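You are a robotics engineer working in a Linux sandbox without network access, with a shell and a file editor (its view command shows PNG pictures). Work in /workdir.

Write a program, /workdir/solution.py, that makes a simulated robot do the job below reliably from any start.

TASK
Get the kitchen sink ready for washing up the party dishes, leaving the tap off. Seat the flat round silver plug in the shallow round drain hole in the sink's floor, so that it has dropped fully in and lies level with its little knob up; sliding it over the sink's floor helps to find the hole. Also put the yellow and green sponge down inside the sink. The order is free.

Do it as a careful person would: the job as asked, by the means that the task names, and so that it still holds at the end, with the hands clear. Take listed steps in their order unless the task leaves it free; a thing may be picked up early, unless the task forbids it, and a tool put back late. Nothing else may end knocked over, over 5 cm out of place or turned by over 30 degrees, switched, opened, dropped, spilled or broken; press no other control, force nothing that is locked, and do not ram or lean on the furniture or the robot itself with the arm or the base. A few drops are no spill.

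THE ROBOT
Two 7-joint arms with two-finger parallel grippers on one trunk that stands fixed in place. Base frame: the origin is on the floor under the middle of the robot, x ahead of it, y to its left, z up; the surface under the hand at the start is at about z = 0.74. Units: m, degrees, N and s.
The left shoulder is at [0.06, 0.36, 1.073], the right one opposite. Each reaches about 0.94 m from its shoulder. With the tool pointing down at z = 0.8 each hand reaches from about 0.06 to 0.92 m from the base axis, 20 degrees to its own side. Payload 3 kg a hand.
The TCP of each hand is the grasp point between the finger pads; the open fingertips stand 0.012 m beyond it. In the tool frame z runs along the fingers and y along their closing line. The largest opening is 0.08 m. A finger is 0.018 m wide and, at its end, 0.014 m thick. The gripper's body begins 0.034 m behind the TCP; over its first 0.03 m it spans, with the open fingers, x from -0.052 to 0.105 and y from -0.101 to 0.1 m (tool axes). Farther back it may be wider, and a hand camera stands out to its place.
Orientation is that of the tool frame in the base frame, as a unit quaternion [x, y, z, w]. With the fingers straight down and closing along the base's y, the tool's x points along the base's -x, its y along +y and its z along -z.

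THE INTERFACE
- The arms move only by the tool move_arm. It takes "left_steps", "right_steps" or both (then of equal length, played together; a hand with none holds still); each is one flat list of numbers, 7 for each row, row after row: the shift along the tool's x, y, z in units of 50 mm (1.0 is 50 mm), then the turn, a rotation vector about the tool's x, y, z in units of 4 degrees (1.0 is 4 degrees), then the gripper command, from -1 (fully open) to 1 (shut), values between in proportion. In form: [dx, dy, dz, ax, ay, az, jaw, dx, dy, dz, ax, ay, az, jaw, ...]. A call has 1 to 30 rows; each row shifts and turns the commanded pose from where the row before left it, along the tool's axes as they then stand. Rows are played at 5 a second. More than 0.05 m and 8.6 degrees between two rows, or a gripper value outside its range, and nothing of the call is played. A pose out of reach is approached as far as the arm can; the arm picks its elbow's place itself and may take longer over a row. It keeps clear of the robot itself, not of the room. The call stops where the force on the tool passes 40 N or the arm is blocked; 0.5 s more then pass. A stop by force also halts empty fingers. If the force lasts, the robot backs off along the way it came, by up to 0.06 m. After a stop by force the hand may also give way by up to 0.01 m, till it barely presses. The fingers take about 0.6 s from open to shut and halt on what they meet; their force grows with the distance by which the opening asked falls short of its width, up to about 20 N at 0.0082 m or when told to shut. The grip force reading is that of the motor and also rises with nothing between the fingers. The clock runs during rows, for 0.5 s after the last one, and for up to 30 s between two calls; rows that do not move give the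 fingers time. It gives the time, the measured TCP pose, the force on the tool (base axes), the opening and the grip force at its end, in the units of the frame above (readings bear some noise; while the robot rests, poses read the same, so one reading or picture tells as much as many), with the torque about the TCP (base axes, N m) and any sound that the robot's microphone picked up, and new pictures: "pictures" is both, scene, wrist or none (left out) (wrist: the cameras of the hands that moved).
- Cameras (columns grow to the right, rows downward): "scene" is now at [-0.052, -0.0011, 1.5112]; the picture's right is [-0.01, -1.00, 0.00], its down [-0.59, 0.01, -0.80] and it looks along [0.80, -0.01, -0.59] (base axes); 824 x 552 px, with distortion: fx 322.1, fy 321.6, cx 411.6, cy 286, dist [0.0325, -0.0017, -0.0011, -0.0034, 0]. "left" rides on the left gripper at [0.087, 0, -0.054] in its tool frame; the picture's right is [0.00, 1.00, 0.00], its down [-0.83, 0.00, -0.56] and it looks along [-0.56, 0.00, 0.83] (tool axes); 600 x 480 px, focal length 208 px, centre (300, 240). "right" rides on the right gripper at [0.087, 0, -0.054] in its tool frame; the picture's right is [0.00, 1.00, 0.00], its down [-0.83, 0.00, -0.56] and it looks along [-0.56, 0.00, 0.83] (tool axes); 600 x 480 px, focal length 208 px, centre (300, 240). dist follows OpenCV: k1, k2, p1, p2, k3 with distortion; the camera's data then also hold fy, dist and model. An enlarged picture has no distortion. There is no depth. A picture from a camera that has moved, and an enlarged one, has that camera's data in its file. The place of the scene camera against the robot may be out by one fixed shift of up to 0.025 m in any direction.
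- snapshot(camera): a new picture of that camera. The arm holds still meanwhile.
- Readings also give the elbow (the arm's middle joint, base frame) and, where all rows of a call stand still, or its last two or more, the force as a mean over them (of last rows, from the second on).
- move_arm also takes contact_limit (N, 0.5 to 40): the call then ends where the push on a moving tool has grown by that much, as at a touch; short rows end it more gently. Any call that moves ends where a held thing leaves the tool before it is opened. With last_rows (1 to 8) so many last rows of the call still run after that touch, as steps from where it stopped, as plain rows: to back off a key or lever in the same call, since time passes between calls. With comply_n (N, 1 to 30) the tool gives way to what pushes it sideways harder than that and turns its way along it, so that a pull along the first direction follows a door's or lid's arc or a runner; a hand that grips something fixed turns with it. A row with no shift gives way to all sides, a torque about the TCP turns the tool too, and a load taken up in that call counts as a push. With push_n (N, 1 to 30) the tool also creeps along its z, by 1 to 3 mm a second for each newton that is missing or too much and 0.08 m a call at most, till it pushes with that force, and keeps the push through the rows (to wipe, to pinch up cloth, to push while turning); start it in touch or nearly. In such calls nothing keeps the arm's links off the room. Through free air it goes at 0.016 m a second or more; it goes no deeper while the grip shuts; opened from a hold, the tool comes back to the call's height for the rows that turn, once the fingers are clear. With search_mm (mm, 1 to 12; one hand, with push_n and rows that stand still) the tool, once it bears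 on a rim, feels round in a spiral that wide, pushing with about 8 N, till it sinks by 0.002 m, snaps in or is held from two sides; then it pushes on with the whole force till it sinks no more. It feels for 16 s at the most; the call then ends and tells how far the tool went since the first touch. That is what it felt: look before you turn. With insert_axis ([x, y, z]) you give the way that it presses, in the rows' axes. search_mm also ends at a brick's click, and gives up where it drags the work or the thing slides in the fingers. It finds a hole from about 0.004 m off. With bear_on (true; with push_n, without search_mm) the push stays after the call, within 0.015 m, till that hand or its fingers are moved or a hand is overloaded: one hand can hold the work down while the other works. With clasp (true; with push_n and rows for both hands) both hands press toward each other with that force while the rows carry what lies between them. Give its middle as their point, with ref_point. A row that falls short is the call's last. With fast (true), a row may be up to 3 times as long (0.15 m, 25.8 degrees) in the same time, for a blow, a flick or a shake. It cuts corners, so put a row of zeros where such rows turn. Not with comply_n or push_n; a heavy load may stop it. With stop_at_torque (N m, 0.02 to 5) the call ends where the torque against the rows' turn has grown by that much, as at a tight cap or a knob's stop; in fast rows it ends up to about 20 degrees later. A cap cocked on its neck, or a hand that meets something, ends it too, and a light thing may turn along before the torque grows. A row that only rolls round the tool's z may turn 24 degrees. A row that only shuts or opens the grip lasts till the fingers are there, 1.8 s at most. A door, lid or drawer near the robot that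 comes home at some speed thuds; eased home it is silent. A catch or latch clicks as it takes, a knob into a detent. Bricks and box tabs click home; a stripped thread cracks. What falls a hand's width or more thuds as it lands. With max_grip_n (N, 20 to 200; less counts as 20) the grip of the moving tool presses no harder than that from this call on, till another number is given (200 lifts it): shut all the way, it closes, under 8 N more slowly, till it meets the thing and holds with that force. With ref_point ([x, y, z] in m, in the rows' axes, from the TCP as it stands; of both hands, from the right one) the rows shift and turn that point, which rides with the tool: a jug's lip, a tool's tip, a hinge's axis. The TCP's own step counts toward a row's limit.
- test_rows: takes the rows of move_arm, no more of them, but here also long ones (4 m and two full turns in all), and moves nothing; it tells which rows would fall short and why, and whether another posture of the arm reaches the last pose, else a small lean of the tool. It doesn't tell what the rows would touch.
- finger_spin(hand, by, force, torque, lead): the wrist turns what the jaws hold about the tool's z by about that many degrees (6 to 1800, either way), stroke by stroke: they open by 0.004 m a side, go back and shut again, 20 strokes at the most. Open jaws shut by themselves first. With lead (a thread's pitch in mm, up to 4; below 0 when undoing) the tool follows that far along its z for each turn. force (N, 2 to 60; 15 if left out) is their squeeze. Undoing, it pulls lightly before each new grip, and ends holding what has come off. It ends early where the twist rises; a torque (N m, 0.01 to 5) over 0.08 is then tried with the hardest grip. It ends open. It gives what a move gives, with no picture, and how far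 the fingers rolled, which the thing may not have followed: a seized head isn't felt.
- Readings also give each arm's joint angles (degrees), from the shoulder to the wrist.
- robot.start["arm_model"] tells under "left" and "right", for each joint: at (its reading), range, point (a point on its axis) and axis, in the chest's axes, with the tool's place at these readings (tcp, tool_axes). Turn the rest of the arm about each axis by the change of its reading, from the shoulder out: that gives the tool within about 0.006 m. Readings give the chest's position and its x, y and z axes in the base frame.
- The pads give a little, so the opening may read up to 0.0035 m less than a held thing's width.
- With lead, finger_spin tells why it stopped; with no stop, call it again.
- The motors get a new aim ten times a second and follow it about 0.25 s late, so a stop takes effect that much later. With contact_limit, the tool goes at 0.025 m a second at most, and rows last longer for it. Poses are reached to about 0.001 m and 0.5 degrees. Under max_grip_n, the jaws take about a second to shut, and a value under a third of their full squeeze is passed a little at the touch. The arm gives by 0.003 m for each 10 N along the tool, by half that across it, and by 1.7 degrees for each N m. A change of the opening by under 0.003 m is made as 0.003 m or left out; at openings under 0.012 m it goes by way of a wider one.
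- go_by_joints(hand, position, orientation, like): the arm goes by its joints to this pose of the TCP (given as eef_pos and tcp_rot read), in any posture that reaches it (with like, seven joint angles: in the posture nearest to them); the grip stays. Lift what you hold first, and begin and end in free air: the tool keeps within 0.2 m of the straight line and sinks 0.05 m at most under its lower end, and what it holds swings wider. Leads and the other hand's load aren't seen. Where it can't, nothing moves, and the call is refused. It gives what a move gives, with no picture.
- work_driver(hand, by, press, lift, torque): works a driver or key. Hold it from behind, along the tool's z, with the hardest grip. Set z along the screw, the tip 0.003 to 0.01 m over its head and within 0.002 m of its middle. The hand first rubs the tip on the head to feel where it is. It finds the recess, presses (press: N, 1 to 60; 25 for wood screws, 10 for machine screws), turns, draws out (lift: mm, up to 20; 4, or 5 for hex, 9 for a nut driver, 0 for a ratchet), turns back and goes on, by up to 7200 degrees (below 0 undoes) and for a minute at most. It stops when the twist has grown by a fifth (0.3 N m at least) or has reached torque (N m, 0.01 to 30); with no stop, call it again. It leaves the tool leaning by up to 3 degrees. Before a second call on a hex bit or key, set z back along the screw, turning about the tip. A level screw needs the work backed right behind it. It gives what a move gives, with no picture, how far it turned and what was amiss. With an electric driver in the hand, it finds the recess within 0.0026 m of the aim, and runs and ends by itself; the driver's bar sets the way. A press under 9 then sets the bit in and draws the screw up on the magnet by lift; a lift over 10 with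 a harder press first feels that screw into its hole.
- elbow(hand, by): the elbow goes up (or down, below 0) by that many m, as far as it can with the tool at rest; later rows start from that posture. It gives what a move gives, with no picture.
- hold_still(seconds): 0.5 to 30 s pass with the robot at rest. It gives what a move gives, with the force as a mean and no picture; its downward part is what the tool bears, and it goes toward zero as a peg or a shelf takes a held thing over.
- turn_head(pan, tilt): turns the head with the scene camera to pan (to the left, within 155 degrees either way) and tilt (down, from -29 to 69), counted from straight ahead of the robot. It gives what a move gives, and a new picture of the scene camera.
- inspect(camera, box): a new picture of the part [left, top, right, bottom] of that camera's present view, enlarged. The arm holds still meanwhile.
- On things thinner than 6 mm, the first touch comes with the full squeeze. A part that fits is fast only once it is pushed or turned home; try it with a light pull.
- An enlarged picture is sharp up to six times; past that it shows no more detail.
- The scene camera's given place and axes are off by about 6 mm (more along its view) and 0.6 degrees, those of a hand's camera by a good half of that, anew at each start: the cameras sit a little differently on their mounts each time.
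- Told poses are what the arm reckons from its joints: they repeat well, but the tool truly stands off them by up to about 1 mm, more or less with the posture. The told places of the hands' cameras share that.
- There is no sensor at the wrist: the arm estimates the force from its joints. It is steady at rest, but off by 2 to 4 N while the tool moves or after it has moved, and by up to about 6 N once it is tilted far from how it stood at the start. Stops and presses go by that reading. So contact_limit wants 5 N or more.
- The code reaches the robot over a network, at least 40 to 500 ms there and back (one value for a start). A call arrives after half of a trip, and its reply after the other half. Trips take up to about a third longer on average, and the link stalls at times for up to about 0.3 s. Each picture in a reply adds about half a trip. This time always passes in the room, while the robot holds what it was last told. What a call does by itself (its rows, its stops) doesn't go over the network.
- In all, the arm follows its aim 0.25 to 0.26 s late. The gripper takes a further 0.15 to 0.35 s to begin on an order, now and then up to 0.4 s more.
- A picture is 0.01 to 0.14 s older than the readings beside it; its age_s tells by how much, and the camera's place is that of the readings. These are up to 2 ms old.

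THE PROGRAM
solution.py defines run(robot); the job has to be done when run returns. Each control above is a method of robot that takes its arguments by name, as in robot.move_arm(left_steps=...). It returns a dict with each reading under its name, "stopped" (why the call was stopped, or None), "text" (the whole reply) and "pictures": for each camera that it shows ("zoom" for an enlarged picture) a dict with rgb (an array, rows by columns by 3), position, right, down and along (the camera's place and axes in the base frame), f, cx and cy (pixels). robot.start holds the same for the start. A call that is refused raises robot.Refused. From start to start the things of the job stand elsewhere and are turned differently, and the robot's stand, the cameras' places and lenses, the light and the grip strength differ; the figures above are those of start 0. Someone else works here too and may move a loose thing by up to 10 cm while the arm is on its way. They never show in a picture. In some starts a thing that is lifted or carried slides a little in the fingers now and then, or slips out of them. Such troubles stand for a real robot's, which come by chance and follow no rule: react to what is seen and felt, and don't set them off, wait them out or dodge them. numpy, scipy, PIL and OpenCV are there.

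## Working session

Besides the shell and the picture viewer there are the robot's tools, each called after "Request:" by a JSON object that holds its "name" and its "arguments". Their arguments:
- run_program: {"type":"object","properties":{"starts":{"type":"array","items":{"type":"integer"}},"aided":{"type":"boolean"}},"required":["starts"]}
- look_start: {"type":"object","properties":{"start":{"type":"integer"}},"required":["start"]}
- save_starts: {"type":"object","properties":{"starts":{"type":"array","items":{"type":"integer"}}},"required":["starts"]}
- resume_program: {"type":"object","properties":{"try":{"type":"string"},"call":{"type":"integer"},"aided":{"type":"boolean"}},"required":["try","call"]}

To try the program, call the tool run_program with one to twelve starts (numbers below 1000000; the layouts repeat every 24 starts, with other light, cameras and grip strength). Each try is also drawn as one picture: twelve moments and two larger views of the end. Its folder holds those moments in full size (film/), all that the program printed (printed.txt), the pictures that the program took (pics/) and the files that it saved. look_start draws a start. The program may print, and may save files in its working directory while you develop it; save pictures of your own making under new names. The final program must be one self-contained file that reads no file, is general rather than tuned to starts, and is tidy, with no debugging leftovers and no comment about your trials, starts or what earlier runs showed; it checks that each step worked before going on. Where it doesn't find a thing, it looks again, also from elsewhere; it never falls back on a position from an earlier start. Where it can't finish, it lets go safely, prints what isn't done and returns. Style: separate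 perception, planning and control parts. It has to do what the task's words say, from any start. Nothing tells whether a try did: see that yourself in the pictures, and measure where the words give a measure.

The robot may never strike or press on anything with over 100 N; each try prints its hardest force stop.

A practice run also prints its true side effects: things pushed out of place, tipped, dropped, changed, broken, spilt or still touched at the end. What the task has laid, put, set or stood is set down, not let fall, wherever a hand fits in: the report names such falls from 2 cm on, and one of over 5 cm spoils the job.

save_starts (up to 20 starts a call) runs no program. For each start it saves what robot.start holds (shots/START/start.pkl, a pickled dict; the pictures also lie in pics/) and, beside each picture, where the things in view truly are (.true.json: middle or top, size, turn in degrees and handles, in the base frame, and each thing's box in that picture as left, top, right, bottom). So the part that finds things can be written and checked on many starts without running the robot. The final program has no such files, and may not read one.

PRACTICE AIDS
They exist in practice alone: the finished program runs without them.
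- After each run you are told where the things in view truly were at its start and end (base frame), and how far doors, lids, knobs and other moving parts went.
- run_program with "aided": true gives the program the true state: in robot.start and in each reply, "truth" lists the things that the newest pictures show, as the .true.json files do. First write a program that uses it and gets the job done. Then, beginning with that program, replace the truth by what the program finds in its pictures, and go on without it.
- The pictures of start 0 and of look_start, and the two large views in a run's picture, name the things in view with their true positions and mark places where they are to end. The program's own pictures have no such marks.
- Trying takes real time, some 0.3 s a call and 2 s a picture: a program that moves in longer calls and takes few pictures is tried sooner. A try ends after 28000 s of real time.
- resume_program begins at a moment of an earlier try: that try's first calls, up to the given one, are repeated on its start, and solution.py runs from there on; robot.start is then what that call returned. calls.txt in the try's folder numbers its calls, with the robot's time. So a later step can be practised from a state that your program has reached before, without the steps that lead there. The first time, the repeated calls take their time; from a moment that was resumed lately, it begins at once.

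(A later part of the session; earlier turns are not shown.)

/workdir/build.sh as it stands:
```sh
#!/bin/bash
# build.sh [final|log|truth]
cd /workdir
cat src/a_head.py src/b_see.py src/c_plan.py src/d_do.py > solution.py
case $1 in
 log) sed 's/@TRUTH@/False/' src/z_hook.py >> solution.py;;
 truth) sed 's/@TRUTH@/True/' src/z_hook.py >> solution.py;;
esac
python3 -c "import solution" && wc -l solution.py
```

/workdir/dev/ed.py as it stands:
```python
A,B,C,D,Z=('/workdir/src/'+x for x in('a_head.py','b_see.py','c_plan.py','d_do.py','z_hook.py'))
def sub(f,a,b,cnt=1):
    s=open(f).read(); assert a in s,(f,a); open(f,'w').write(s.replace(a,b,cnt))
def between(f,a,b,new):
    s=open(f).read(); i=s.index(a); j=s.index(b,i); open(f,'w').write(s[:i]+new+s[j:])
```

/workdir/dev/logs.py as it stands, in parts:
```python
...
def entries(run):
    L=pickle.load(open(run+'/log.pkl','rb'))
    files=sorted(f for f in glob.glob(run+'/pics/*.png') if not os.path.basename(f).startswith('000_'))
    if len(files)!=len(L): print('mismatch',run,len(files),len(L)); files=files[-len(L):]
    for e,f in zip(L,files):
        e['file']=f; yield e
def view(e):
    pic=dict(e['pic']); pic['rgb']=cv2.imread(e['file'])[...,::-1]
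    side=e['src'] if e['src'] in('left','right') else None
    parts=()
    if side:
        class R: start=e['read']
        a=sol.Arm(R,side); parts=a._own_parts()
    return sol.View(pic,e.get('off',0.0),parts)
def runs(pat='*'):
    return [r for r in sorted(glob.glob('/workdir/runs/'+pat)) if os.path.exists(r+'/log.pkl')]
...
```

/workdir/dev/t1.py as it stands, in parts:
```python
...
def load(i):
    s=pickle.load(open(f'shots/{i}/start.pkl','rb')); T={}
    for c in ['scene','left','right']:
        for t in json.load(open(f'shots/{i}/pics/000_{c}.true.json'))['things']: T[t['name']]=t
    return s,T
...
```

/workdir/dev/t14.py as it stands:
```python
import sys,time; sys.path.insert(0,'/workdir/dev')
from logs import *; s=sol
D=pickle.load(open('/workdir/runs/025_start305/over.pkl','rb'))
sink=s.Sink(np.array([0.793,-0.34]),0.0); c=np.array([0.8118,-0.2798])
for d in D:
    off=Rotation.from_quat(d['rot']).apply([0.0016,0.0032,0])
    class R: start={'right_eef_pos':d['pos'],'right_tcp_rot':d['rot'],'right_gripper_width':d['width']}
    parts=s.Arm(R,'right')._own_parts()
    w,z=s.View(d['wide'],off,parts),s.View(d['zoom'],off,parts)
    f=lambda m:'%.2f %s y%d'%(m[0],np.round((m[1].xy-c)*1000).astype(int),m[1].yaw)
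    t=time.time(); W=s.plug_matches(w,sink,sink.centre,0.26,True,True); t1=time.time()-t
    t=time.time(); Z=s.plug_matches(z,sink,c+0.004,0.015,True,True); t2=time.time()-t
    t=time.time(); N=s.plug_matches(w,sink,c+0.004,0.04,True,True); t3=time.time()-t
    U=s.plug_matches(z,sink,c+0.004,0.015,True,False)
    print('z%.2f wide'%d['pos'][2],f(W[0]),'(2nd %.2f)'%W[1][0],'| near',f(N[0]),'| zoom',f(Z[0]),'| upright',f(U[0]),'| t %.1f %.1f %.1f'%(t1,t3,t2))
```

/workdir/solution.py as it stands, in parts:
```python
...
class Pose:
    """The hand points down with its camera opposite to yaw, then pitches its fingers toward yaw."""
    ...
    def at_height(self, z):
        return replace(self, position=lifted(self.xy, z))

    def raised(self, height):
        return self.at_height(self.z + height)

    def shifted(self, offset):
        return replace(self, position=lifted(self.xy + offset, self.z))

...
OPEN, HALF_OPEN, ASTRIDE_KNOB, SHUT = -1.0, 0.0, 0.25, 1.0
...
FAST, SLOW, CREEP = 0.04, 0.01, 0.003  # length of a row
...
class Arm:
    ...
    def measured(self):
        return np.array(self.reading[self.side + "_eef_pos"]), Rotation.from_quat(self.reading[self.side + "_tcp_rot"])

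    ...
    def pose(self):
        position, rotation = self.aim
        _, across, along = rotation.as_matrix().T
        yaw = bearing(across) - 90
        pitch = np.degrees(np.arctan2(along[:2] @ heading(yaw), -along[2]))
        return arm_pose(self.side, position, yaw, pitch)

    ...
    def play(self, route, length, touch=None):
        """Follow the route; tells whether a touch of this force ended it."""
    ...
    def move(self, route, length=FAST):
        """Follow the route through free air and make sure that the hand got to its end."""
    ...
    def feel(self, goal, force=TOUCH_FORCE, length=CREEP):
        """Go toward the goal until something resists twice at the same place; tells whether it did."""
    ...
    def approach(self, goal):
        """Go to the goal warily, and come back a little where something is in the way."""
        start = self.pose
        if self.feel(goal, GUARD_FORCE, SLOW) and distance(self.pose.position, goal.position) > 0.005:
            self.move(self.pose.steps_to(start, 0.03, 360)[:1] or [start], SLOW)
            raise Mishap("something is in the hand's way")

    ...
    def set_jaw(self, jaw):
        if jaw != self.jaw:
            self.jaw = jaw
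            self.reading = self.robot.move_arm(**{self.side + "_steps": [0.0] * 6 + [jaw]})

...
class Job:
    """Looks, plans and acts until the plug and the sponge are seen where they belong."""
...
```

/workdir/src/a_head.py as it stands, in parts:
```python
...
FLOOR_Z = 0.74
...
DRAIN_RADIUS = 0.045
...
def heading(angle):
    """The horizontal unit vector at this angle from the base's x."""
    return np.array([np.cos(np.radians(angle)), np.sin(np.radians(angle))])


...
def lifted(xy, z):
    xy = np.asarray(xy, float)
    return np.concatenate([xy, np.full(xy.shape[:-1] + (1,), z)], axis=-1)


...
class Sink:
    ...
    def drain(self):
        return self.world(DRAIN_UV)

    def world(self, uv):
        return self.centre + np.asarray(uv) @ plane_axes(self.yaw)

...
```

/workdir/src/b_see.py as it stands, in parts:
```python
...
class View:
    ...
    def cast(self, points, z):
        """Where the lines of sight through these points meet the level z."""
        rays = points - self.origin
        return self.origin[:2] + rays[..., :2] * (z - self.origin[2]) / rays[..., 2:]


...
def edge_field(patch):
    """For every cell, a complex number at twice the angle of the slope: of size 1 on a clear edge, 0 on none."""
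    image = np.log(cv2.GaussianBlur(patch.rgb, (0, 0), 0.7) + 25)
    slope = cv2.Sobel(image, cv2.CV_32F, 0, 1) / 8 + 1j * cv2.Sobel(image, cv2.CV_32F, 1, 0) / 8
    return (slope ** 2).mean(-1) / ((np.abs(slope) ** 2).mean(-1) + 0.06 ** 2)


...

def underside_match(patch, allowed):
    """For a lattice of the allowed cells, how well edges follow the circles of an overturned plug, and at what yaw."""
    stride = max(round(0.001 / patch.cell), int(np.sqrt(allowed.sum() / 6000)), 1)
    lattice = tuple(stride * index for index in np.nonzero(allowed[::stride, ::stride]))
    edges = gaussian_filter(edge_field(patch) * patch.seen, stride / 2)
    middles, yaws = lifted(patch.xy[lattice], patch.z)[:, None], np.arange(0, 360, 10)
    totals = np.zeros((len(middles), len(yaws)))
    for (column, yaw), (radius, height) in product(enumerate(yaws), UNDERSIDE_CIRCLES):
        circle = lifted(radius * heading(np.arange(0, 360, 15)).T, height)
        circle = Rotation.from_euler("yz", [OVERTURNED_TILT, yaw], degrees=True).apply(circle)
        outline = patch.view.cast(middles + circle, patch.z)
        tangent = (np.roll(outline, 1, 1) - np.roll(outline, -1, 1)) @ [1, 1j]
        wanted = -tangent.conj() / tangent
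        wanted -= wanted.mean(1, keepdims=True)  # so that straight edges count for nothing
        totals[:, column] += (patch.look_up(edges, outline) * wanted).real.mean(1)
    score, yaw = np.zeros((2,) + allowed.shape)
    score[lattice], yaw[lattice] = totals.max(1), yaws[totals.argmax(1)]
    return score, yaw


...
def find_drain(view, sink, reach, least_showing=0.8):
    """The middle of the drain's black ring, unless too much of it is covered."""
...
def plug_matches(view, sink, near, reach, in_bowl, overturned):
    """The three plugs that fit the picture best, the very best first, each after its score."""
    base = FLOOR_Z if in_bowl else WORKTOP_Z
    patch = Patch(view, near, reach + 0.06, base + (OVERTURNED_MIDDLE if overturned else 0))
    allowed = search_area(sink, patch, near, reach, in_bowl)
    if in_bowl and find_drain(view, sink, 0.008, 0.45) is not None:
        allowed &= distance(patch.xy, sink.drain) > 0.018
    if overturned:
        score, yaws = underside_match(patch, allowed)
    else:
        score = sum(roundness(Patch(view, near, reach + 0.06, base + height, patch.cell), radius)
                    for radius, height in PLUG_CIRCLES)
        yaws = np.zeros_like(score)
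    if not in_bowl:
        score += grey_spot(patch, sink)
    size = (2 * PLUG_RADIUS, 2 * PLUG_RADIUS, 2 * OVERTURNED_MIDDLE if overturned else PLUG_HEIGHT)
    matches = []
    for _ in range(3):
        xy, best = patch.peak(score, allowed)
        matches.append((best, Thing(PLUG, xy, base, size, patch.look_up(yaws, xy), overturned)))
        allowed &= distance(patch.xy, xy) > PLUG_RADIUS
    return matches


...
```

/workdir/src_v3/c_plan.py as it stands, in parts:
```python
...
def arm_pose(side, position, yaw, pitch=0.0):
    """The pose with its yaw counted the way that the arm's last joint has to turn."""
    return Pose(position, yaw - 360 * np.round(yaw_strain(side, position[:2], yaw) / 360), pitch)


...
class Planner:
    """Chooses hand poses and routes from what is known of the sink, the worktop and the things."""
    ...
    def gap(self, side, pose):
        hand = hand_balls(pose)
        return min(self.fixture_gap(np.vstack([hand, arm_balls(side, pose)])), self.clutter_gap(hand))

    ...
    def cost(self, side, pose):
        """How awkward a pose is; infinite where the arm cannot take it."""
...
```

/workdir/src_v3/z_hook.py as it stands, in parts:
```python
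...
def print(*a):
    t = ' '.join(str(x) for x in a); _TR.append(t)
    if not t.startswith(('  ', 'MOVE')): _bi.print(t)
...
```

```bash
cd /workdir && cat > dev/t15.py <<'E'
import sys,time; sys.path.insert(0,'/workdir/dev')
from logs import *; s=sol; from itertools import product
for sink in (s.Sink(np.array([0.793,-0.34]),0.0), s.Sink(np.array([0.801,0.32]),45.0)):
    pl=s.Planner(sink); side=pl.side
    print('release poses')
    for pitch in (-70,-65,-60,-55,-50,-40,20,25,30,35,40):
        opts=[]
        for u,v,yaw in product(np.arange(-0.12,0.121,0.04),np.arange(-0.16,0.161,0.04),range(0,360,15)):
            p=s.arm_pose(side,s.lifted(sink.world([u,v]),0.74+0.035),yaw,pitch); c=pl.cost(side,p)
            if np.isfinite(c): opts.append((round(c,3),round(u,2),round(v,2),round(p.yaw-sink.yaw),round(pl.gap(side,p),3)))
        print(pitch,len(opts),sorted(opts)[:3])
    print('best grip pitch for camera on raised side (max) / on low side (min)')
    for u,v in product((-0.1,-0.05,0,0.05,0.1),(0,0.07,0.14)):
        row=''
        for d in range(0,360,30):
            a=[p for p in range(-40,41,10) if np.isfinite(pl.cost(side,s.arm_pose(side,s.lifted(sink.world([u,v]),0.74+0.028),sink.yaw+d+180,p)))]
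            b=[p for p in range(-60,41,10) if np.isfinite(pl.cost(side,s.arm_pose(side,s.lifted(sink.world([u,v]),0.74+0.028),sink.yaw+d,p)))]
            row+=' %3s/%3s'%(max(a) if a else '-',min(b) if b else '-')
        print('%5.2f %4.2f'%(u,v),row)
E
python3 dev/t15.py
```

```text
release poses
-70 0 []
-65 0 []
-60 0 []
-55 36 [(np.float64(0.079), np.float64(-0.08), np.float64(-0.12), 60, np.float64(0.016)), (np.float64(0.079), np.float64(-0.08), np.float64(0.04), -60, np.float64(0.017)), (np.float64(0.08), np.float64(-0.08), np.float64(-0.16), 60, np.float64(0.015))]
-50 61 [(np.float64(0.068), np.float64(-0.08), np.float64(-0.16), 60, np.float64(0.022)), (np.float64(0.068), np.float64(-0.08), np.float64(-0.12), 60, np.float64(0.022)), (np.float64(0.07), np.float64(-0.08), np.float64(0.04), -60, np.float64(0.022))]
-40 94 [(np.float64(0.037), np.float64(-0.04), np.float64(-0.12), 60, np.float64(0.039)), (np.float64(0.037), np.float64(-0.04), np.float64(-0.08), 60, np.float64(0.039)), (np.float64(0.037), np.float64(0.0), np.float64(-0.12), 75, np.float64(0.039))]
20 340 [(np.float64(0.033), np.float64(-0.08), np.float64(0.0), 150, np.float64(0.035)), (np.float64(0.033), np.float64(-0.08), np.float64(0.04), 150, np.float64(0.035)), (np.float64(0.033), np.float64(-0.08), np.float64(0.08), 150, np.float64(0.035))]
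25 303 [(np.float64(0.048), np.float64(-0.08), np.float64(-0.08), 135, np.float64(0.026)), (np.float64(0.048), np.float64(-0.08), np.float64(-0.04), 135, np.float64(0.026)), (np.float64(0.048), np.float64(-0.08), np.float64(0.0), 135, np.float64(0.026))]
30 228 [(np.float64(0.064), np.float64(-0.08), np.float64(-0.08), 135, np.float64(0.017)), (np.float64(0.064), np.float64(-0.08), np.float64(-0.04), 135, np.float64(0.017)), (np.float64(0.064), np.float64(-0.08), np.float64(0.0), 135, np.float64(0.017))]
35 163 [(np.float64(0.08), np.float64(-0.12), np.float64(0.04), 150, np.float64(0.008)), (np.float64(0.08), np.float64(-0.12), np.float64(0.08), 150, np.float64(0.008)), (np.float64(0.08), np.float64(-0.12), np.float64(0.12), 150, np.float64(0.008))]
40 0 []
best grip pitch for camera on raised side (max) / on low side (min)
-0.10 0.00   30/-40   -/-40   -/  -   -/  -   -/  - -30/ 10 -40/ 10 -30/  -   -/  -   -/  -   -/  -  30/-50
-0.10 0.07   30/-40   -/-40   -/  -   -/  -   -/  - -30/ 10 -40/ 10 -30/  -   -/  -   -/  -   -/  -  30/-50
-0.10 0.14    -/  -   -/  -   -/  -   -/  -   -/  -   -/  -   -/  -   -/  -   -/  -   -/  -   -/  -   -/  -
-0.05 0.00   30/-30   -/-30   -/-30  20/-20   0/  0   0/  0   0/  0   0/  -   0/  -  10/-10  30/-40  30/-30
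-0.05 0.07   30/-30   -/-30   -/-30  20/-20   0/  0   0/  0   0/  0   0/  -   0/  -  10/-10  30/-50  30/-30
-0.05 0.14    -/  -   -/  -   -/  0   -/  0 -30/  0   -/  -   -/  -   -/  -   0/  -  10/  -  30/-50   -/  -
 0.00 0.00   10/-10   -/-20   -/-30  30/-30  20/-20  10/-10  10/-10  10/  -  10/  -  30/-40  30/-30  20/-20
 0.00 0.07   10/-10   -/-10   -/-20  20/-20  10/-10  10/-10  10/-10  10/  -  10/  -  30/-40  30/-30  20/-20
 0.00 0.14    -/  -   -/  -   -/  0 -30/  0 -30/  0   -/  -   -/  -   -/  -  10/  -  30/-40  30/-30   -/  -
 0.05 0.00    0/  0   -/  0   -/  0  30/-30  30/-30  20/-20  20/-20  20/  -  30/  -  30/-40  10/-10   0/  0
 0.05 0.07    0/  0   -/  0   -/  0  20/-20  10/-10  20/-20  20/-20  20/  -  30/  -  30/-40   0/  0   0/  0
 0.05 0.14    -/  -   -/  -   -/  0 -30/  0   -/  0   -/  -   -/  -   -/  -  30/  -  30/-40   0/  -   -/  -
 0.10 0.00    -/ 10   -/ 20   -/  -   -/  -   -/  -  30/-30  20/  -  30/  -   -/  -   -/  -   -/  - -30/ 20
 0.10 0.07    -/ 20   -/ 20   -/  -   -/  -   -/  -  20/  -  20/  -  30/  -   -/  -   -/  -   -/  -   -/ 20
 0.10 0.14    -/  -   -/  -   -/  -   -/  -   -/  -   -/  -   -/  -   -/  -   -/  -   -/  -   -/  -   -/  -
release poses
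-70 0 []
-65 0 []
-60 13 [(np.float64(0.087), np.float64(-0.12), np.float64(0.0), 15, np.float64(0.014)), (np.float64(0.089), np.float64(-0.12), np.float64(0.12), -15, np.float64(0.01)), (np.float64(0.09), np.float64(-0.12), np.float64(-0.04), 30, np.float64(0.014))]
-55 22 [(np.float64(0.072), np.float64(-0.12), np.float64(0.04), 0, np.float64(0.02)), (np.float64(0.072), np.float64(-0.12), np.float64(0.12), -30, np.float64(0.02)), (np.float64(0.072), np.float64(-0.08), np.float64(0.16), -60, np.float64(0.02))]
-50 38 [(np.float64(0.066), np.float64(-0.08), np.float64(-0.04), 30, np.float64(0.026)), (np.float64(0.068), np.float64(-0.08), np.float64(0.16), -60, np.float64(0.022)), (np.float64(0.07), np.float64(-0.04), np.float64(0.16), -75, np.float64(0.02))]
-40 57 [(np.float64(0.037), np.float64(-0.08), np.float64(0.04), 0, np.float64(0.039)), (np.float64(0.037), np.float64(-0.08), np.float64(0.08), -30, np.float64(0.039)), (np.float64(0.037), np.float64(-0.08), np.float64(0.08), -15, np.float64(0.039))]
20 258 [(np.float64(0.033), np.float64(-0.08), np.float64(-0.04), -180, np.float64(0.035)), (np.float64(0.033), np.float64(-0.08), np.float64(-0.04), -165, np.float64(0.035)), (np.float64(0.033), np.float64(-0.08), np.float64(0.0), -195, np.float64(0.035))]
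25 225 [(np.float64(0.048), np.float64(-0.12), np.float64(-0.04), -195, np.float64(0.026)), (np.float64(0.048), np.float64(-0.12), np.float64(0.0), -195, np.float64(0.026)), (np.float64(0.048), np.float64(-0.12), np.float64(0.04), -195, np.float64(0.026))]
30 173 [(np.float64(0.064), np.float64(-0.12), np.float64(-0.08), -165, np.float64(0.017)), (np.float64(0.064), np.float64(-0.12), np.float64(-0.04), -180, np.float64(0.017)), (np.float64(0.064), np.float64(-0.12), np.float64(-0.04), -165, np.float64(0.017))]
35 121 [(np.float64(0.08), np.float64(-0.12), np.float64(-0.08), -150, np.float64(0.008)), (np.float64(0.08), np.float64(-0.12), np.float64(-0.04), -165, np.float64(0.008)), (np.float64(0.08), np.float64(-0.12), np.float64(-0.04), -150, np.float64(0.008))]
40 0 []
best grip pitch for camera on raised side (max) / on low side (min)
-0.10 0.00   30/-40  30/-50   -/  -   -/  -   -/  - -30/  0 -40/  0 -30/ 10   -/  -   -/  -   -/  -  30/-30
-0.10 0.07   30/-50  20/  -   -/  -   -/  -   -/  - -30/  0 -40/  0   -/  0   -/  -   -/  -   -/  -  30/-40
-0.10 0.14    -/  -   -/  -   -/  -   -/  -   -/  -   -/  -   -/  -   -/  -   -/  -   -/  -   -/  -   -/  -
-0.05 0.00   30/-30  30/-50  30/  -   0/  -   0/  0   0/  0   0/  0  10/-10   -/-20   -/-30  20/-20  20/-20
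-0.05 0.07   30/-40  20/-20  10/-10   0/  -   0/  0   0/  0   0/  0  10/-10  20/-20   -/-40  30/-30  30/-30
-0.05 0.14    -/  -   -/  -   -/  0 -30/  - -30/  0   -/  -   -/  -   -/  -  20/  -   -/-30  30/-50   -/  -
 0.00 0.00   20/-20  30/-30  30/-30  20/  -  10/-10   0/  0   0/  0  10/-10  20/-20   -/-20  10/-10  10/-10
 0.00 0.07   30/-30  30/-30  10/-10  10/  -  10/-10   0/  0   0/  0  10/-10  20/-20   -/-30  30/-30  30/-30
 0.00 0.14    -/  -   -/  -   -/  0 -30/  - -30/  -   -/  -   -/  -   -/  -  20/  -   -/-40   -/-40   -/  -
 0.05 0.00    0/-10  20/-20  30/-30  30/  -  20/-20  10/-10  10/-10  20/-20  20/-20   -/-10   0/  0   0/  0
 0.05 0.07    0/-20  20/-20  10/-10  10/  -  10/-10  10/-10  10/-10  20/-20  30/-30   -/-20  20/-20  20/-20
 0.05 0.14    -/  -   -/  - -30/  0 -30/  - -30/  -   -/  -   -/  -   -/  -  30/-30   -/-40   -/-30   -/  -
 0.10 0.00    -/ 10 -30/ 20   -/  -   -/  -   -/  -  30/-30  30/  -  30/-30   -/  -   -/  -   -/  - -30/ 10
 0.10 0.07    -/  0 -30/ 10   -/  -   -/  -   -/  -  10/  -  30/  -  30/-30   -/  -   -/  -   -/  -   -/ 10
 0.10 0.14    -/  -   -/  -   -/  -   -/  -   -/  -   -/  -   -/  -   -/  -   -/  -   -/  -   -/  -   -/  -
```

```bash
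cd /workdir && cat > dev/exp_turn.py <<'E'


def run(robot):
    job = Job(robot); arm = job.arms['right']; arm.jaw = OPEN
    job.planner = pl = Planner(Sink(np.array([0.793, -0.34]), 0.0)); sink = pl.sink
    def show(tag):
        rep = robot.snapshot(camera='right')
        t = {x['name']: x for x in rep['truth']}.get('plug', {})
        print(tag, np.round(arm.measured[0], 4), 'w', arm.width, 'F', arm.reading['right_force'], 'grip', arm.reading['right_finger_force'], '| plug', t.get('centre'), 'tilt', t.get('tilt'))
    c, d = np.array([0.8118, -0.2798]), 23
    p = arm_pose('right', lifted(c, 0.74 + 0.028), d)
    arm.move([p.raised(0.06)]); show('hover')
    arm.approach(p); show('at')
    arm.set_jaw(SHUT); show('shut')
    arm.move([p.raised(0.03)], SLOW); show('lift')
    a = Pose(lifted(sink.world([-0.173 + 0.05, 0]), 0.929), 0.0)
    arm.move([arm.pose.shifted(sink.centre - c), a.shifted([0.12, 0]), a]); show('before')
    for k in range(10):
        arm.play([a.shifted([-0.01 * (k + 1), 0])], CREEP); show('sweep %d' % k)
    arm.move([arm.pose.raised(0.02)]); show('up')
    b = Pose(lifted(sink.world([-0.03, 0.07]), 0.79), 0.0)
    arm.move([b.at_height(0.95), b]); show('in bowl')
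    arm.feel(b.at_height(0.75)); show('down')
    arm.set_jaw(OPEN); show('open')
    arm.move([arm.pose.raised(0.05)]); show('end')
E
./build.sh final && cat dev/exp_turn.py >> solution.py
```

```text
1248 solution.py
```

Request:
{"name": "resume_program", "arguments": {"try": "024_start305", "call": 71, "aided": true}}

```text
start 305: the program ran to its end; ended at 195 s after 44 calls; force stops 0; side effects: none; picture: runs/026_start305/film.png
truly, at the start (base frame, m): plug middle [0.758, 0.111, 0.923], turned 57.0 degrees; kitchen sink plug hole top [0.823, -0.34, 0.74], turned -90.0 degrees; sponge middle [0.61, 0.13, 0.926]; sink bowl inside top [0.793, -0.34, 0.74], turned -90.0 degrees; induction plate heat dial middle [0.577, 0.41, 0.947], turned to 210.0 degrees (shut 210.0, open 0.0); saucepan middle [0.701, 0.448, 1.024], turned -150.0 degrees; saucepan lid middle [0.773, 0.49, 1.09], turned -150.0 degrees; induction plate middle [0.753, 0.49, 0.942], turned -90.0 degrees; top left drawer middle [0.725, 0.353, 0.778], slid to 0.0 (shut 0.0, open 0.475)
truly, at the end (base frame, m): plug middle [0.766, -0.27, 0.753], turned -105.0 degrees; kitchen sink plug hole top [0.823, -0.34, 0.74], turned -90.0 degrees; sponge middle [0.61, 0.13, 0.926]; sink bowl inside top [0.793, -0.34, 0.74], turned -90.0 degrees; tap lever middle [1.028, -0.4, 0.982], turned to 0.0 degrees (shut 0.0, open 40.0); induction plate heat dial middle [0.577, 0.41, 0.947], turned to 210.0 degrees (shut 210.0, open 0.0)
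truly, parts that move: induction plate heat dial turns from 210 (shut) to 0 (open) degrees: 210 at the start, 210 to 210 on the way, 210 at the end; top left drawer slides from 0 (shut) to 475 (open) mm: 0 at the start, 0 to 0 on the way, 0 at the end; tap lever turns from 0 (shut) to 40 (open) degrees: 0 at the start, 0 to 0 on the way, 0 at the end; tap spout turns from 0 (shut) to 60 (open) degrees: 60 at the start, 60 to 60 on the way, 60 at the end; left sink cupboard door turns from 0 (shut) to 94 (open) degrees: 0 at the start, 0 to 0 on the way, 0 at the end
hover [ 0.8108 -0.2793  0.8271] w 0.0796 F [1.3, 0.8, 1.1] grip 0.1 | plug [0.82, -0.276, 0.757] tilt 138
at [ 0.8104 -0.2798  0.7674] w 0.0796 F [0.7, 0.9, 2.2] grip 0.1 | plug [0.82, -0.276, 0.757] tilt 138
shut [ 0.8106 -0.2791  0.7673] w 0.0652 F [0.2, 0.2, 0.8] grip 25.9 | plug [0.819, -0.275, 0.757] tilt 139
lift [ 0.8124 -0.2803  0.798 ] w 0.0652 F [-0.6, 3.8, -0.9] grip 25.6 | plug [0.821, -0.276, 0.788] tilt 139
before [ 0.671  -0.3405  0.9298] w 0.0652 F [0.5, 0.9, 1.5] grip 26.0 | plug [0.68, -0.34, 0.919] tilt 139
sweep 0 [ 0.6616 -0.3405  0.93  ] w 0.0652 F [1.4, 1.5, 1.0] grip 26.3 | plug [0.671, -0.34, 0.92] tilt 139
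sweep 1 [ 0.6512 -0.3403  0.9299] w 0.0652 F [1.8, 0.0, 0.2] grip 26.2 | plug [0.661, -0.34, 0.919] tilt 139
sweep 2 [ 0.6412 -0.3404  0.9296] w 0.0652 F [1.6, 0.0, 0.6] grip 26.3 | plug [0.651, -0.34, 0.919] tilt 139
sweep 3 [ 0.6322 -0.3404  0.9302] w 0.0652 F [5.4, 0.2, 0.4] grip 26.3 | plug [0.642, -0.34, 0.92] tilt 138
sweep 4 [ 0.6261 -0.3405  0.935 ] w 0.0653 F [13.4, -0.3, 6.5] grip 26.2 | plug [0.638, -0.34, 0.926] tilt 126
sweep 5 [ 0.6139 -0.3403  0.9332] w 0.0653 F [8.7, 0.8, 3.9] grip 26.2 | plug [0.629, -0.34, 0.929] tilt 103
sweep 6 [ 0.6035 -0.3403  0.9324] w 0.0653 F [6.9, 1.1, 5.6] grip 26.4 | plug [0.621, -0.34, 0.932] tilt 87
sweep 7 [ 0.5941 -0.3401  0.9312] w 0.0653 F [8.1, 1.0, 2.5] grip 25.7 | plug [0.611, -0.34, 0.935] tilt 64
sweep 8 [ 0.5838 -0.3401  0.9321] w 0.0652 F [6.3, 1.1, 1.6] grip 25.4 | plug [0.6, -0.34, 0.939] tilt 48
sweep 9 [ 0.5721 -0.3405  0.9317] w 0.0652 F [4.3, 2.9, 2.9] grip 26.1 | plug [0.588, -0.34, 0.941] tilt 37
up [ 0.5709 -0.3406  0.9489] w 0.0652 F [0.0, 0.0, 0.9] grip 26.5 | plug [0.587, -0.34, 0.958] tilt 37
in bowl [ 0.7631 -0.2705  0.7902] w 0.0652 F [0.0, 0.9, 1.6] grip 26.3 | plug [0.779, -0.27, 0.799] tilt 37
down [ 0.7636 -0.2702  0.7611] w 0.0652 F [-0.6, 0.6, 3.6] grip 25.8 | plug [0.78, -0.27, 0.771] tilt 37
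open [ 0.7636 -0.2701  0.7611] w 0.0799 F [0.3, 0.7, 2.3] grip 0.0 | plug [0.766, -0.27, 0.753] tilt 0
end [ 0.7636 -0.27    0.8112] w 0.0799 F [-0.1, 0.5, 0.4] grip 0.1 | plug [0.766, -0.27, 0.753] tilt 0
```

```bash
cd /workdir && cat > dev/t16.py <<'E'
import sys,time; sys.path.insert(0,'/workdir/dev')
from logs import *; s=sol
from multiprocessing import Pool
def one(r):
    out=[]
    for e in entries(r):
        if e['cam']!='zoom': continue
        t=e['truth'].get('plug')
        v=None
        for c in e['calls']:
            if c[0] not in('find_plug','drain'): continue
            sink=s.Sink(c[1],c[2]); v=v or view(e); near=c[3]
            if c[0]=='drain':
                near=near+0.025*s.heading(np.random.rand()*360)
            U=s.plug_matches(v,sink,near,0.015,c[5],False)[0]; O=s.plug_matches(v,sink,near,0.015,c[5],True)[0]
            there=t is not None and np.linalg.norm(near-t['centre'][:2])<0.02
            dist=9 if t is None else np.linalg.norm(near-t['centre'][:2])
            out.append((e['file'][14:],c[0],c[5],there,dist,U[0],O[0],np.linalg.norm(near-sink.drain)))
    return out
if __name__=='__main__':
    R=sum(Pool(2).map(one,runs('019*')+runs('021*')+runs('014*')),[])
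    pickle.dump(R,open('/tmp/t16.pkl','wb'))
    for bowl in (True,False):
        for there in (True,False):
            S=[r for r in R if r[2]==bowl and r[3]==there]
            U=np.array([r[5] for r in S]);O=np.array([r[6] for r in S])
            print('bowl',bowl,'plug there',there,len(S),'upright',np.round(np.percentile(U,[0,10,50,90,100]),2),'over',np.round(np.percentile(O,[0,10,50,90,100]),2),'over-up',np.round(np.percentile(O-U,[50,90,100]),2))
            for r in sorted(S,key=lambda r:-(r[6]-r[5] if there else r[6]))[:5]: print('    ',r[0],r[1],'dist %.3f U %.2f O %.2f offdrain %.3f'%r[4:])
E
time python3 dev/t16.py
```

```text
bowl True plug there True 79 upright [1.58 1.66 1.76 1.85 1.88] over [0.88 0.91 0.96 1.02 1.11] over-up [-0.79 -0.68 -0.58]
     019_start203/pics/074_zoom.png find_plug dist 0.002 U 1.69 O 1.11 offdrain 0.002
     021_start213/pics/106_zoom.png find_plug dist 0.002 U 1.64 O 1.05 offdrain 0.003
     019_start203/pics/048_zoom.png find_plug dist 0.001 U 1.71 O 1.11 offdrain 0.002
     014_start100/pics/083_zoom.png find_plug dist 0.003 U 1.63 O 1.01 offdrain 0.002
     014_start101/pics/113_zoom.png find_plug dist 0.001 U 1.62 O 0.96 offdrain 0.003
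bowl True plug there False 181 upright [-0.01  0.33  0.56  0.66  1.15] over [0.15 0.51 0.78 0.99 1.09] over-up [0.24 0.42 0.67]
     019_start205/pics/009_zoom.png find_plug dist 0.402 U 0.69 O 1.09 offdrain 0.018
     014_start104/pics/009_zoom.png find_plug dist 0.477 U 0.67 O 1.06 offdrain 0.018
     019_start209/pics/008_zoom.png drain dist 0.446 U 1.02 O 1.05 offdrain 0.025
     021_start221/pics/009_zoom.png find_plug dist 0.419 U 0.63 O 1.05 offdrain 0.018
     021_start213/pics/009_zoom.png find_plug dist 0.442 U 0.62 O 1.05 offdrain 0.018
bowl False plug there True 90 upright [1.76 1.91 2.15 2.28 2.36] over [0.76 1.25 1.61 1.74 1.83] over-up [-0.54 -0.44 -0.3 ]
     019_start211/pics/018_zoom.png find_plug dist 0.004 U 1.98 O 1.68 offdrain 0.548
     019_start207/pics/019_zoom.png find_plug dist 0.003 U 2.08 O 1.71 offdrain 0.478
     019_start207/pics/055_zoom.png find_plug dist 0.003 U 2.07 O 1.69 offdrain 0.452
     021_start216/pics/063_zoom.png find_plug dist 0.001 U 2.14 O 1.73 offdrain 0.400
     014_start100/pics/055_zoom.png find_plug dist 0.004 U 2.03 O 1.62 offdrain 0.385
bowl False plug there False 7 upright [0.25 0.26 0.51 0.57 0.61] over [0.34 0.37 0.48 0.62 0.69] over-up [0.06 0.13 0.14]
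     014_start18/pics/082_zoom.png find_plug dist 0.572 U 0.55 O 0.69 offdrain 0.885
     019_start210/pics/063_zoom.png find_plug dist 0.636 U 0.51 O 0.58 offdrain 0.823
     014_start18/pics/083_zoom.png find_plug dist 0.602 U 0.51 O 0.51 offdrain 0.799
     019_start210/pics/038_zoom.png find_plug dist 0.448 U 0.61 O 0.48 offdrain 0.728
     014_start18/pics/081_zoom.png find_plug dist 0.642 U 0.36 O 0.40 offdrain 0.912
real	0m52.926s
user	1m33.317s
sys	0m9.556s
```

```bash
cd /workdir && python3 - <<'E'
import sys; sys.path.insert(0,'dev')
from ed import *
between(B,'def underside_match(','    middles, yaws =','''def drain_edges(patch, edges, drain):
    """The cells whose edges run round the drain."""
    outward = (patch.view.cast(lifted(patch.xy, patch.z), FLOOR_Z) - drain) @ [1, 1j]
    return (np.abs(outward) < DRAIN_RADIUS + 0.003) & (np.abs(np.angle(edges * outward.conj() ** 2)) < 0.6)


def underside_match(patch, allowed, open_drain):
    """For a lattice of the allowed cells, how well edges follow the circles of an overturned plug, and at what yaw."""
    stride = max(round(0.001 / patch.cell), int(np.sqrt(allowed.sum() / 10000)), 1)
    lattice = tuple(stride * index for index in np.nonzero(allowed[::stride, ::stride]))
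    edges = edge_field(patch) * patch.seen
    if open_drain is not None:
        edges[drain_edges(patch, edges, open_drain)] = 0
    edges = gaussian_filter(edges, stride / 2)
''')
sub(B,'''    if in_bowl and find_drain(view, sink, 0.008, 0.45) is not None:
''','''    open_drain = find_drain(view, sink, 0.008, 0.45) if in_bowl else None
    if open_drain is not None:
''')
sub(B,'underside_match(patch, allowed)\n','underside_match(patch, allowed, open_drain)\n')
E
python3 dev/t14.py; python3 dev/t16.py | grep -A5 "True plug there False"
cat > dev/t17.py <<'E'
import sys,time; sys.path.insert(0,'/workdir/dev')
from logs import *; s=sol
from multiprocessing import Pool
def one(r):
    out=[]
    for e in entries(r):
        for c in e['calls']:
            if c[0]!='plug_spots' or c[4]<0.2 or e['cam'] in('zoom','scene'): continue
            sink=s.Sink(c[1],c[2]); t=e['truth'].get('plug'); t0=time.time()
            M=s.plug_matches(view(e),sink,c[3],c[4],c[5],True)
            out.append((c[5],[m[0] for m in M if t is None or np.linalg.norm(m[1].xy-t['centre'][:2])>0.05],time.time()-t0))
    return out
R=sum(Pool(2).map(one,runs('021*')[:8]),[])
for bowl in (True,False):
    S=[r for r in R if r[0]==bowl]
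    print(bowl,len(S),'best false',np.round(np.percentile([max(r[1]+[0]) for r in S],[0,10,50,90,100]),2),'time',np.mean([r[2] for r in S]))
E
python3 dev/t17.py
```

```text
z1.00 wide 1.01 [0 1] y30 (2nd 0.41) | near 1.31 [-1  1] y20 | zoom 1.52 [1 0] y20 | upright 0.79 [18  8] y0 | t 1.4 0.2 0.1
z1.00 wide 1.32 [-1  0] y10 (2nd 0.26) | near 1.65 [ 0 -1] y30 | zoom 1.49 [0 0] y20 | upright 0.83 [10  3] y0 | t 1.4 0.2 0.1
z0.83 wide 1.47 [1 0] y30 (2nd 0.28) | near 1.82 [-1  1] y10 | zoom 1.61 [0 0] y30 | upright 0.60 [3 6] y0 | t 1.8 0.9 0.1
z0.95 wide 1.24 [-1  1] y10 (2nd 0.40) | near 1.50 [-1  1] y10 | zoom 1.58 [1 0] y30 | upright 0.64 [2 4] y0 | t 1.9 0.2 0.1
z1.00 wide 1.46 [ 1 -2] y40 (2nd 0.33) | near 1.75 [0 0] y20 | zoom 1.44 [ 0 -1] y30 | upright 0.77 [11  5] y0 | t 1.3 0.2 0.1
z0.83 wide 1.31 [0 0] y20 (2nd 0.27) | near 1.78 [0 0] y20 | zoom 1.81 [0 1] y20 | upright 0.64 [10  7] y0 | t 1.9 1.0 0.1
z0.95 wide 1.62 [1 1] y20 (2nd 0.37) | near 1.95 [ 1 -1] y20 | zoom 1.81 [1 0] y30 | upright 0.68 [3 3] y0 | t 1.9 0.2 0.1
z1.00 wide 1.16 [-1  0] y20 (2nd 0.38) | near 1.35 [-1 -1] y20 | zoom 1.23 [1 0] y30 | upright 0.58 [-3 11] y0 | t 1.4 0.2 0.1
z0.83 wide 0.80 [0 0] y20 (2nd 0.33) | near 1.13 [-1  1] y20 | zoom 0.93 [0 0] y30 | upright 0.32 [12  3] y0 | t 2.2 0.9 0.1
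z0.95 wide 1.53 [1 1] y10 (2nd 0.34) | near 1.80 [1 1] y10 | zoom 1.45 [1 0] y30 | upright 0.61 [ 4 19] y0 | t 1.9 0.2 0.1
z1.00 wide 0.77 [-2  5] y20 (2nd 0.43) | near 1.02 [-2  4] y20 | zoom 1.00 [-1  1] y20 | upright 0.41 [8 3] y0 | t 1.4 0.2 0.1
z0.83 wide 0.37 [-4  8] y40 (2nd 0.31) | near 0.68 [-3  6] y40 | zoom 0.43 [14  1] y50 | upright 0.35 [19  5] y0 | t 1.5 0.9 0.1
z0.95 wide 1.19 [-1  0] y20 (2nd 0.32) | near 1.31 [0 0] y20 | zoom 1.39 [ 1 -1] y30 | upright 0.58 [-2 15] y0 | t 2.1 0.3 0.1
z1.00 wide 1.25 [-1  1] y20 (2nd 0.31) | near 1.55 [-1  2] y20 | zoom 1.48 [0 0] y20 | upright 0.52 [ 1 -8] y0 | t 1.3 0.2 0.1
z0.83 wide 1.01 [0 1] y20 (2nd 0.26) | near 1.46 [-1  1] y20 | zoom 1.18 [0 1] y20 | upright 0.36 [ 8 10] y0 | t 1.3 1.0 0.1
z0.95 wide 1.33 [-1 -1] y30 (2nd 0.31) | near 1.54 [-1  1] y20 | zoom 1.75 [0 0] y20 | upright 0.91 [11  3] y0 | t 2.0 0.3 0.1
z1.00 wide 0.83 [-3  3] y10 (2nd 0.42) | near 1.13 [-2  2] y20 | zoom 1.31 [-1  0] y20 | upright 0.42 [10  6] y0 | t 1.3 0.2 0.1
z0.83 wide 0.83 [0 0] y20 (2nd 0.41) | near 1.03 [-1  2] y20 | zoom 0.82 [-1  1] y20 | upright 0.19 [14 14] y0 | t 2.0 0.9 0.1
z0.95 wide 1.54 [1 0] y30 (2nd 0.26) | near 1.84 [1 0] y30 | zoom 1.69 [0 0] y20 | upright 0.79 [10  4] y0 | t 1.8 0.3 0.1
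bowl True plug there False 181 upright [0.01 0.36 0.56 0.67 1.15] over [0.1  0.13 0.32 0.89 1.03] over-up [-0.05  0.28  0.43]
     021_start222/pics/008_zoom.png drain dist 0.575 U 0.81 O 1.03 offdrain 0.025
     021_start216/pics/014_zoom.png drain dist 0.412 U 0.92 O 1.02 offdrain 0.025
     021_start216/pics/008_zoom.png drain dist 0.432 U 1.15 O 1.02 offdrain 0.025
     021_start214/pics/103_zoom.png drain dist 0.026 U 0.62 O 1.02 offdrain 0.025
     014_start104/pics/100_zoom.png drain dist 0.021 U 0.57 O 1.00 offdrain 0.025Traceback (most recent call last):
  File "/workdir/dev/t17.py", line 16, in <module>
    print(bowl,len(S),'best false',np.round(np.percentile([max(r[1]+[0]) for r in S],[0,10,50,90,100]),2),'time',np.mean([r[2] for r in S]))
                                            ~~~~~~~~~~~~~^^^^^^^^^^^^^^^^^^^^^^^^^^^^^^^^^^^^^^^^^^^^^
    return _quantile_unchecked(
        a, q, axis, out, overwrite_input, method, keepdims, weights)
    return _ureduce(a,
                    func=_quantile_ureduce_func,
    ...<5 lines>...
                    overwrite_input=overwrite_input,
                    method=method)
    r = func(a, **kwargs)
    result = _quantile(arr,
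                       quantiles=q,
    ...<2 lines>...
                       out=out,
                       weights=wgt)
    slices_having_nans = np.isnan(arr[-1, ...])
                                  ~~~^^^^^^^^^
IndexError: index -1 is out of bounds for axis 0 with size 0
```

```bash
cd /workdir && python3 - <<'E'
import pickle,numpy as np
R=pickle.load(open('/tmp/t16.pkl','rb'))
S=[r for r in R if r[1]=='find_plug' and not r[3]]
for r in sorted(S,key=lambda r:-r[6])[:8]: print(r[0],r[2],'dist %.3f U %.2f O %.2f offdrain %.3f'%r[4:])
E
sed -i "s/    for e in entries(r):/    for e in entries(r):\n        if e['cam']!='zoom': w=e/; s/ or e\['cam'\] in('zoom','scene')/ or w['cam']=='scene'/; s/view(e)/view(w)/" dev/t17.py; python3 dev/t17.py
```

```text
014_start18/pics/082_zoom.png False dist 0.572 U 0.55 O 0.69 offdrain 0.885
019_start210/pics/063_zoom.png False dist 0.636 U 0.51 O 0.58 offdrain 0.823
014_start18/pics/083_zoom.png False dist 0.602 U 0.51 O 0.51 offdrain 0.799
019_start210/pics/038_zoom.png False dist 0.448 U 0.61 O 0.48 offdrain 0.728
014_start18/pics/081_zoom.png False dist 0.642 U 0.36 O 0.40 offdrain 0.912
019_start210/pics/037_zoom.png False dist 0.644 U 0.26 O 0.39 offdrain 0.899
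019_start210/pics/036_zoom.png False dist 0.628 U 0.25 O 0.34 offdrain 0.894
019_start204/pics/009_zoom.png True dist 0.547 U 0.54 O 0.26 offdrain 0.019
True 25 best false [0.31 0.38 0.4  0.58 0.65] time 1.4202396488189697
False 18 best false [0.49 0.52 0.58 0.67 0.72] time 1.653619991408454
```

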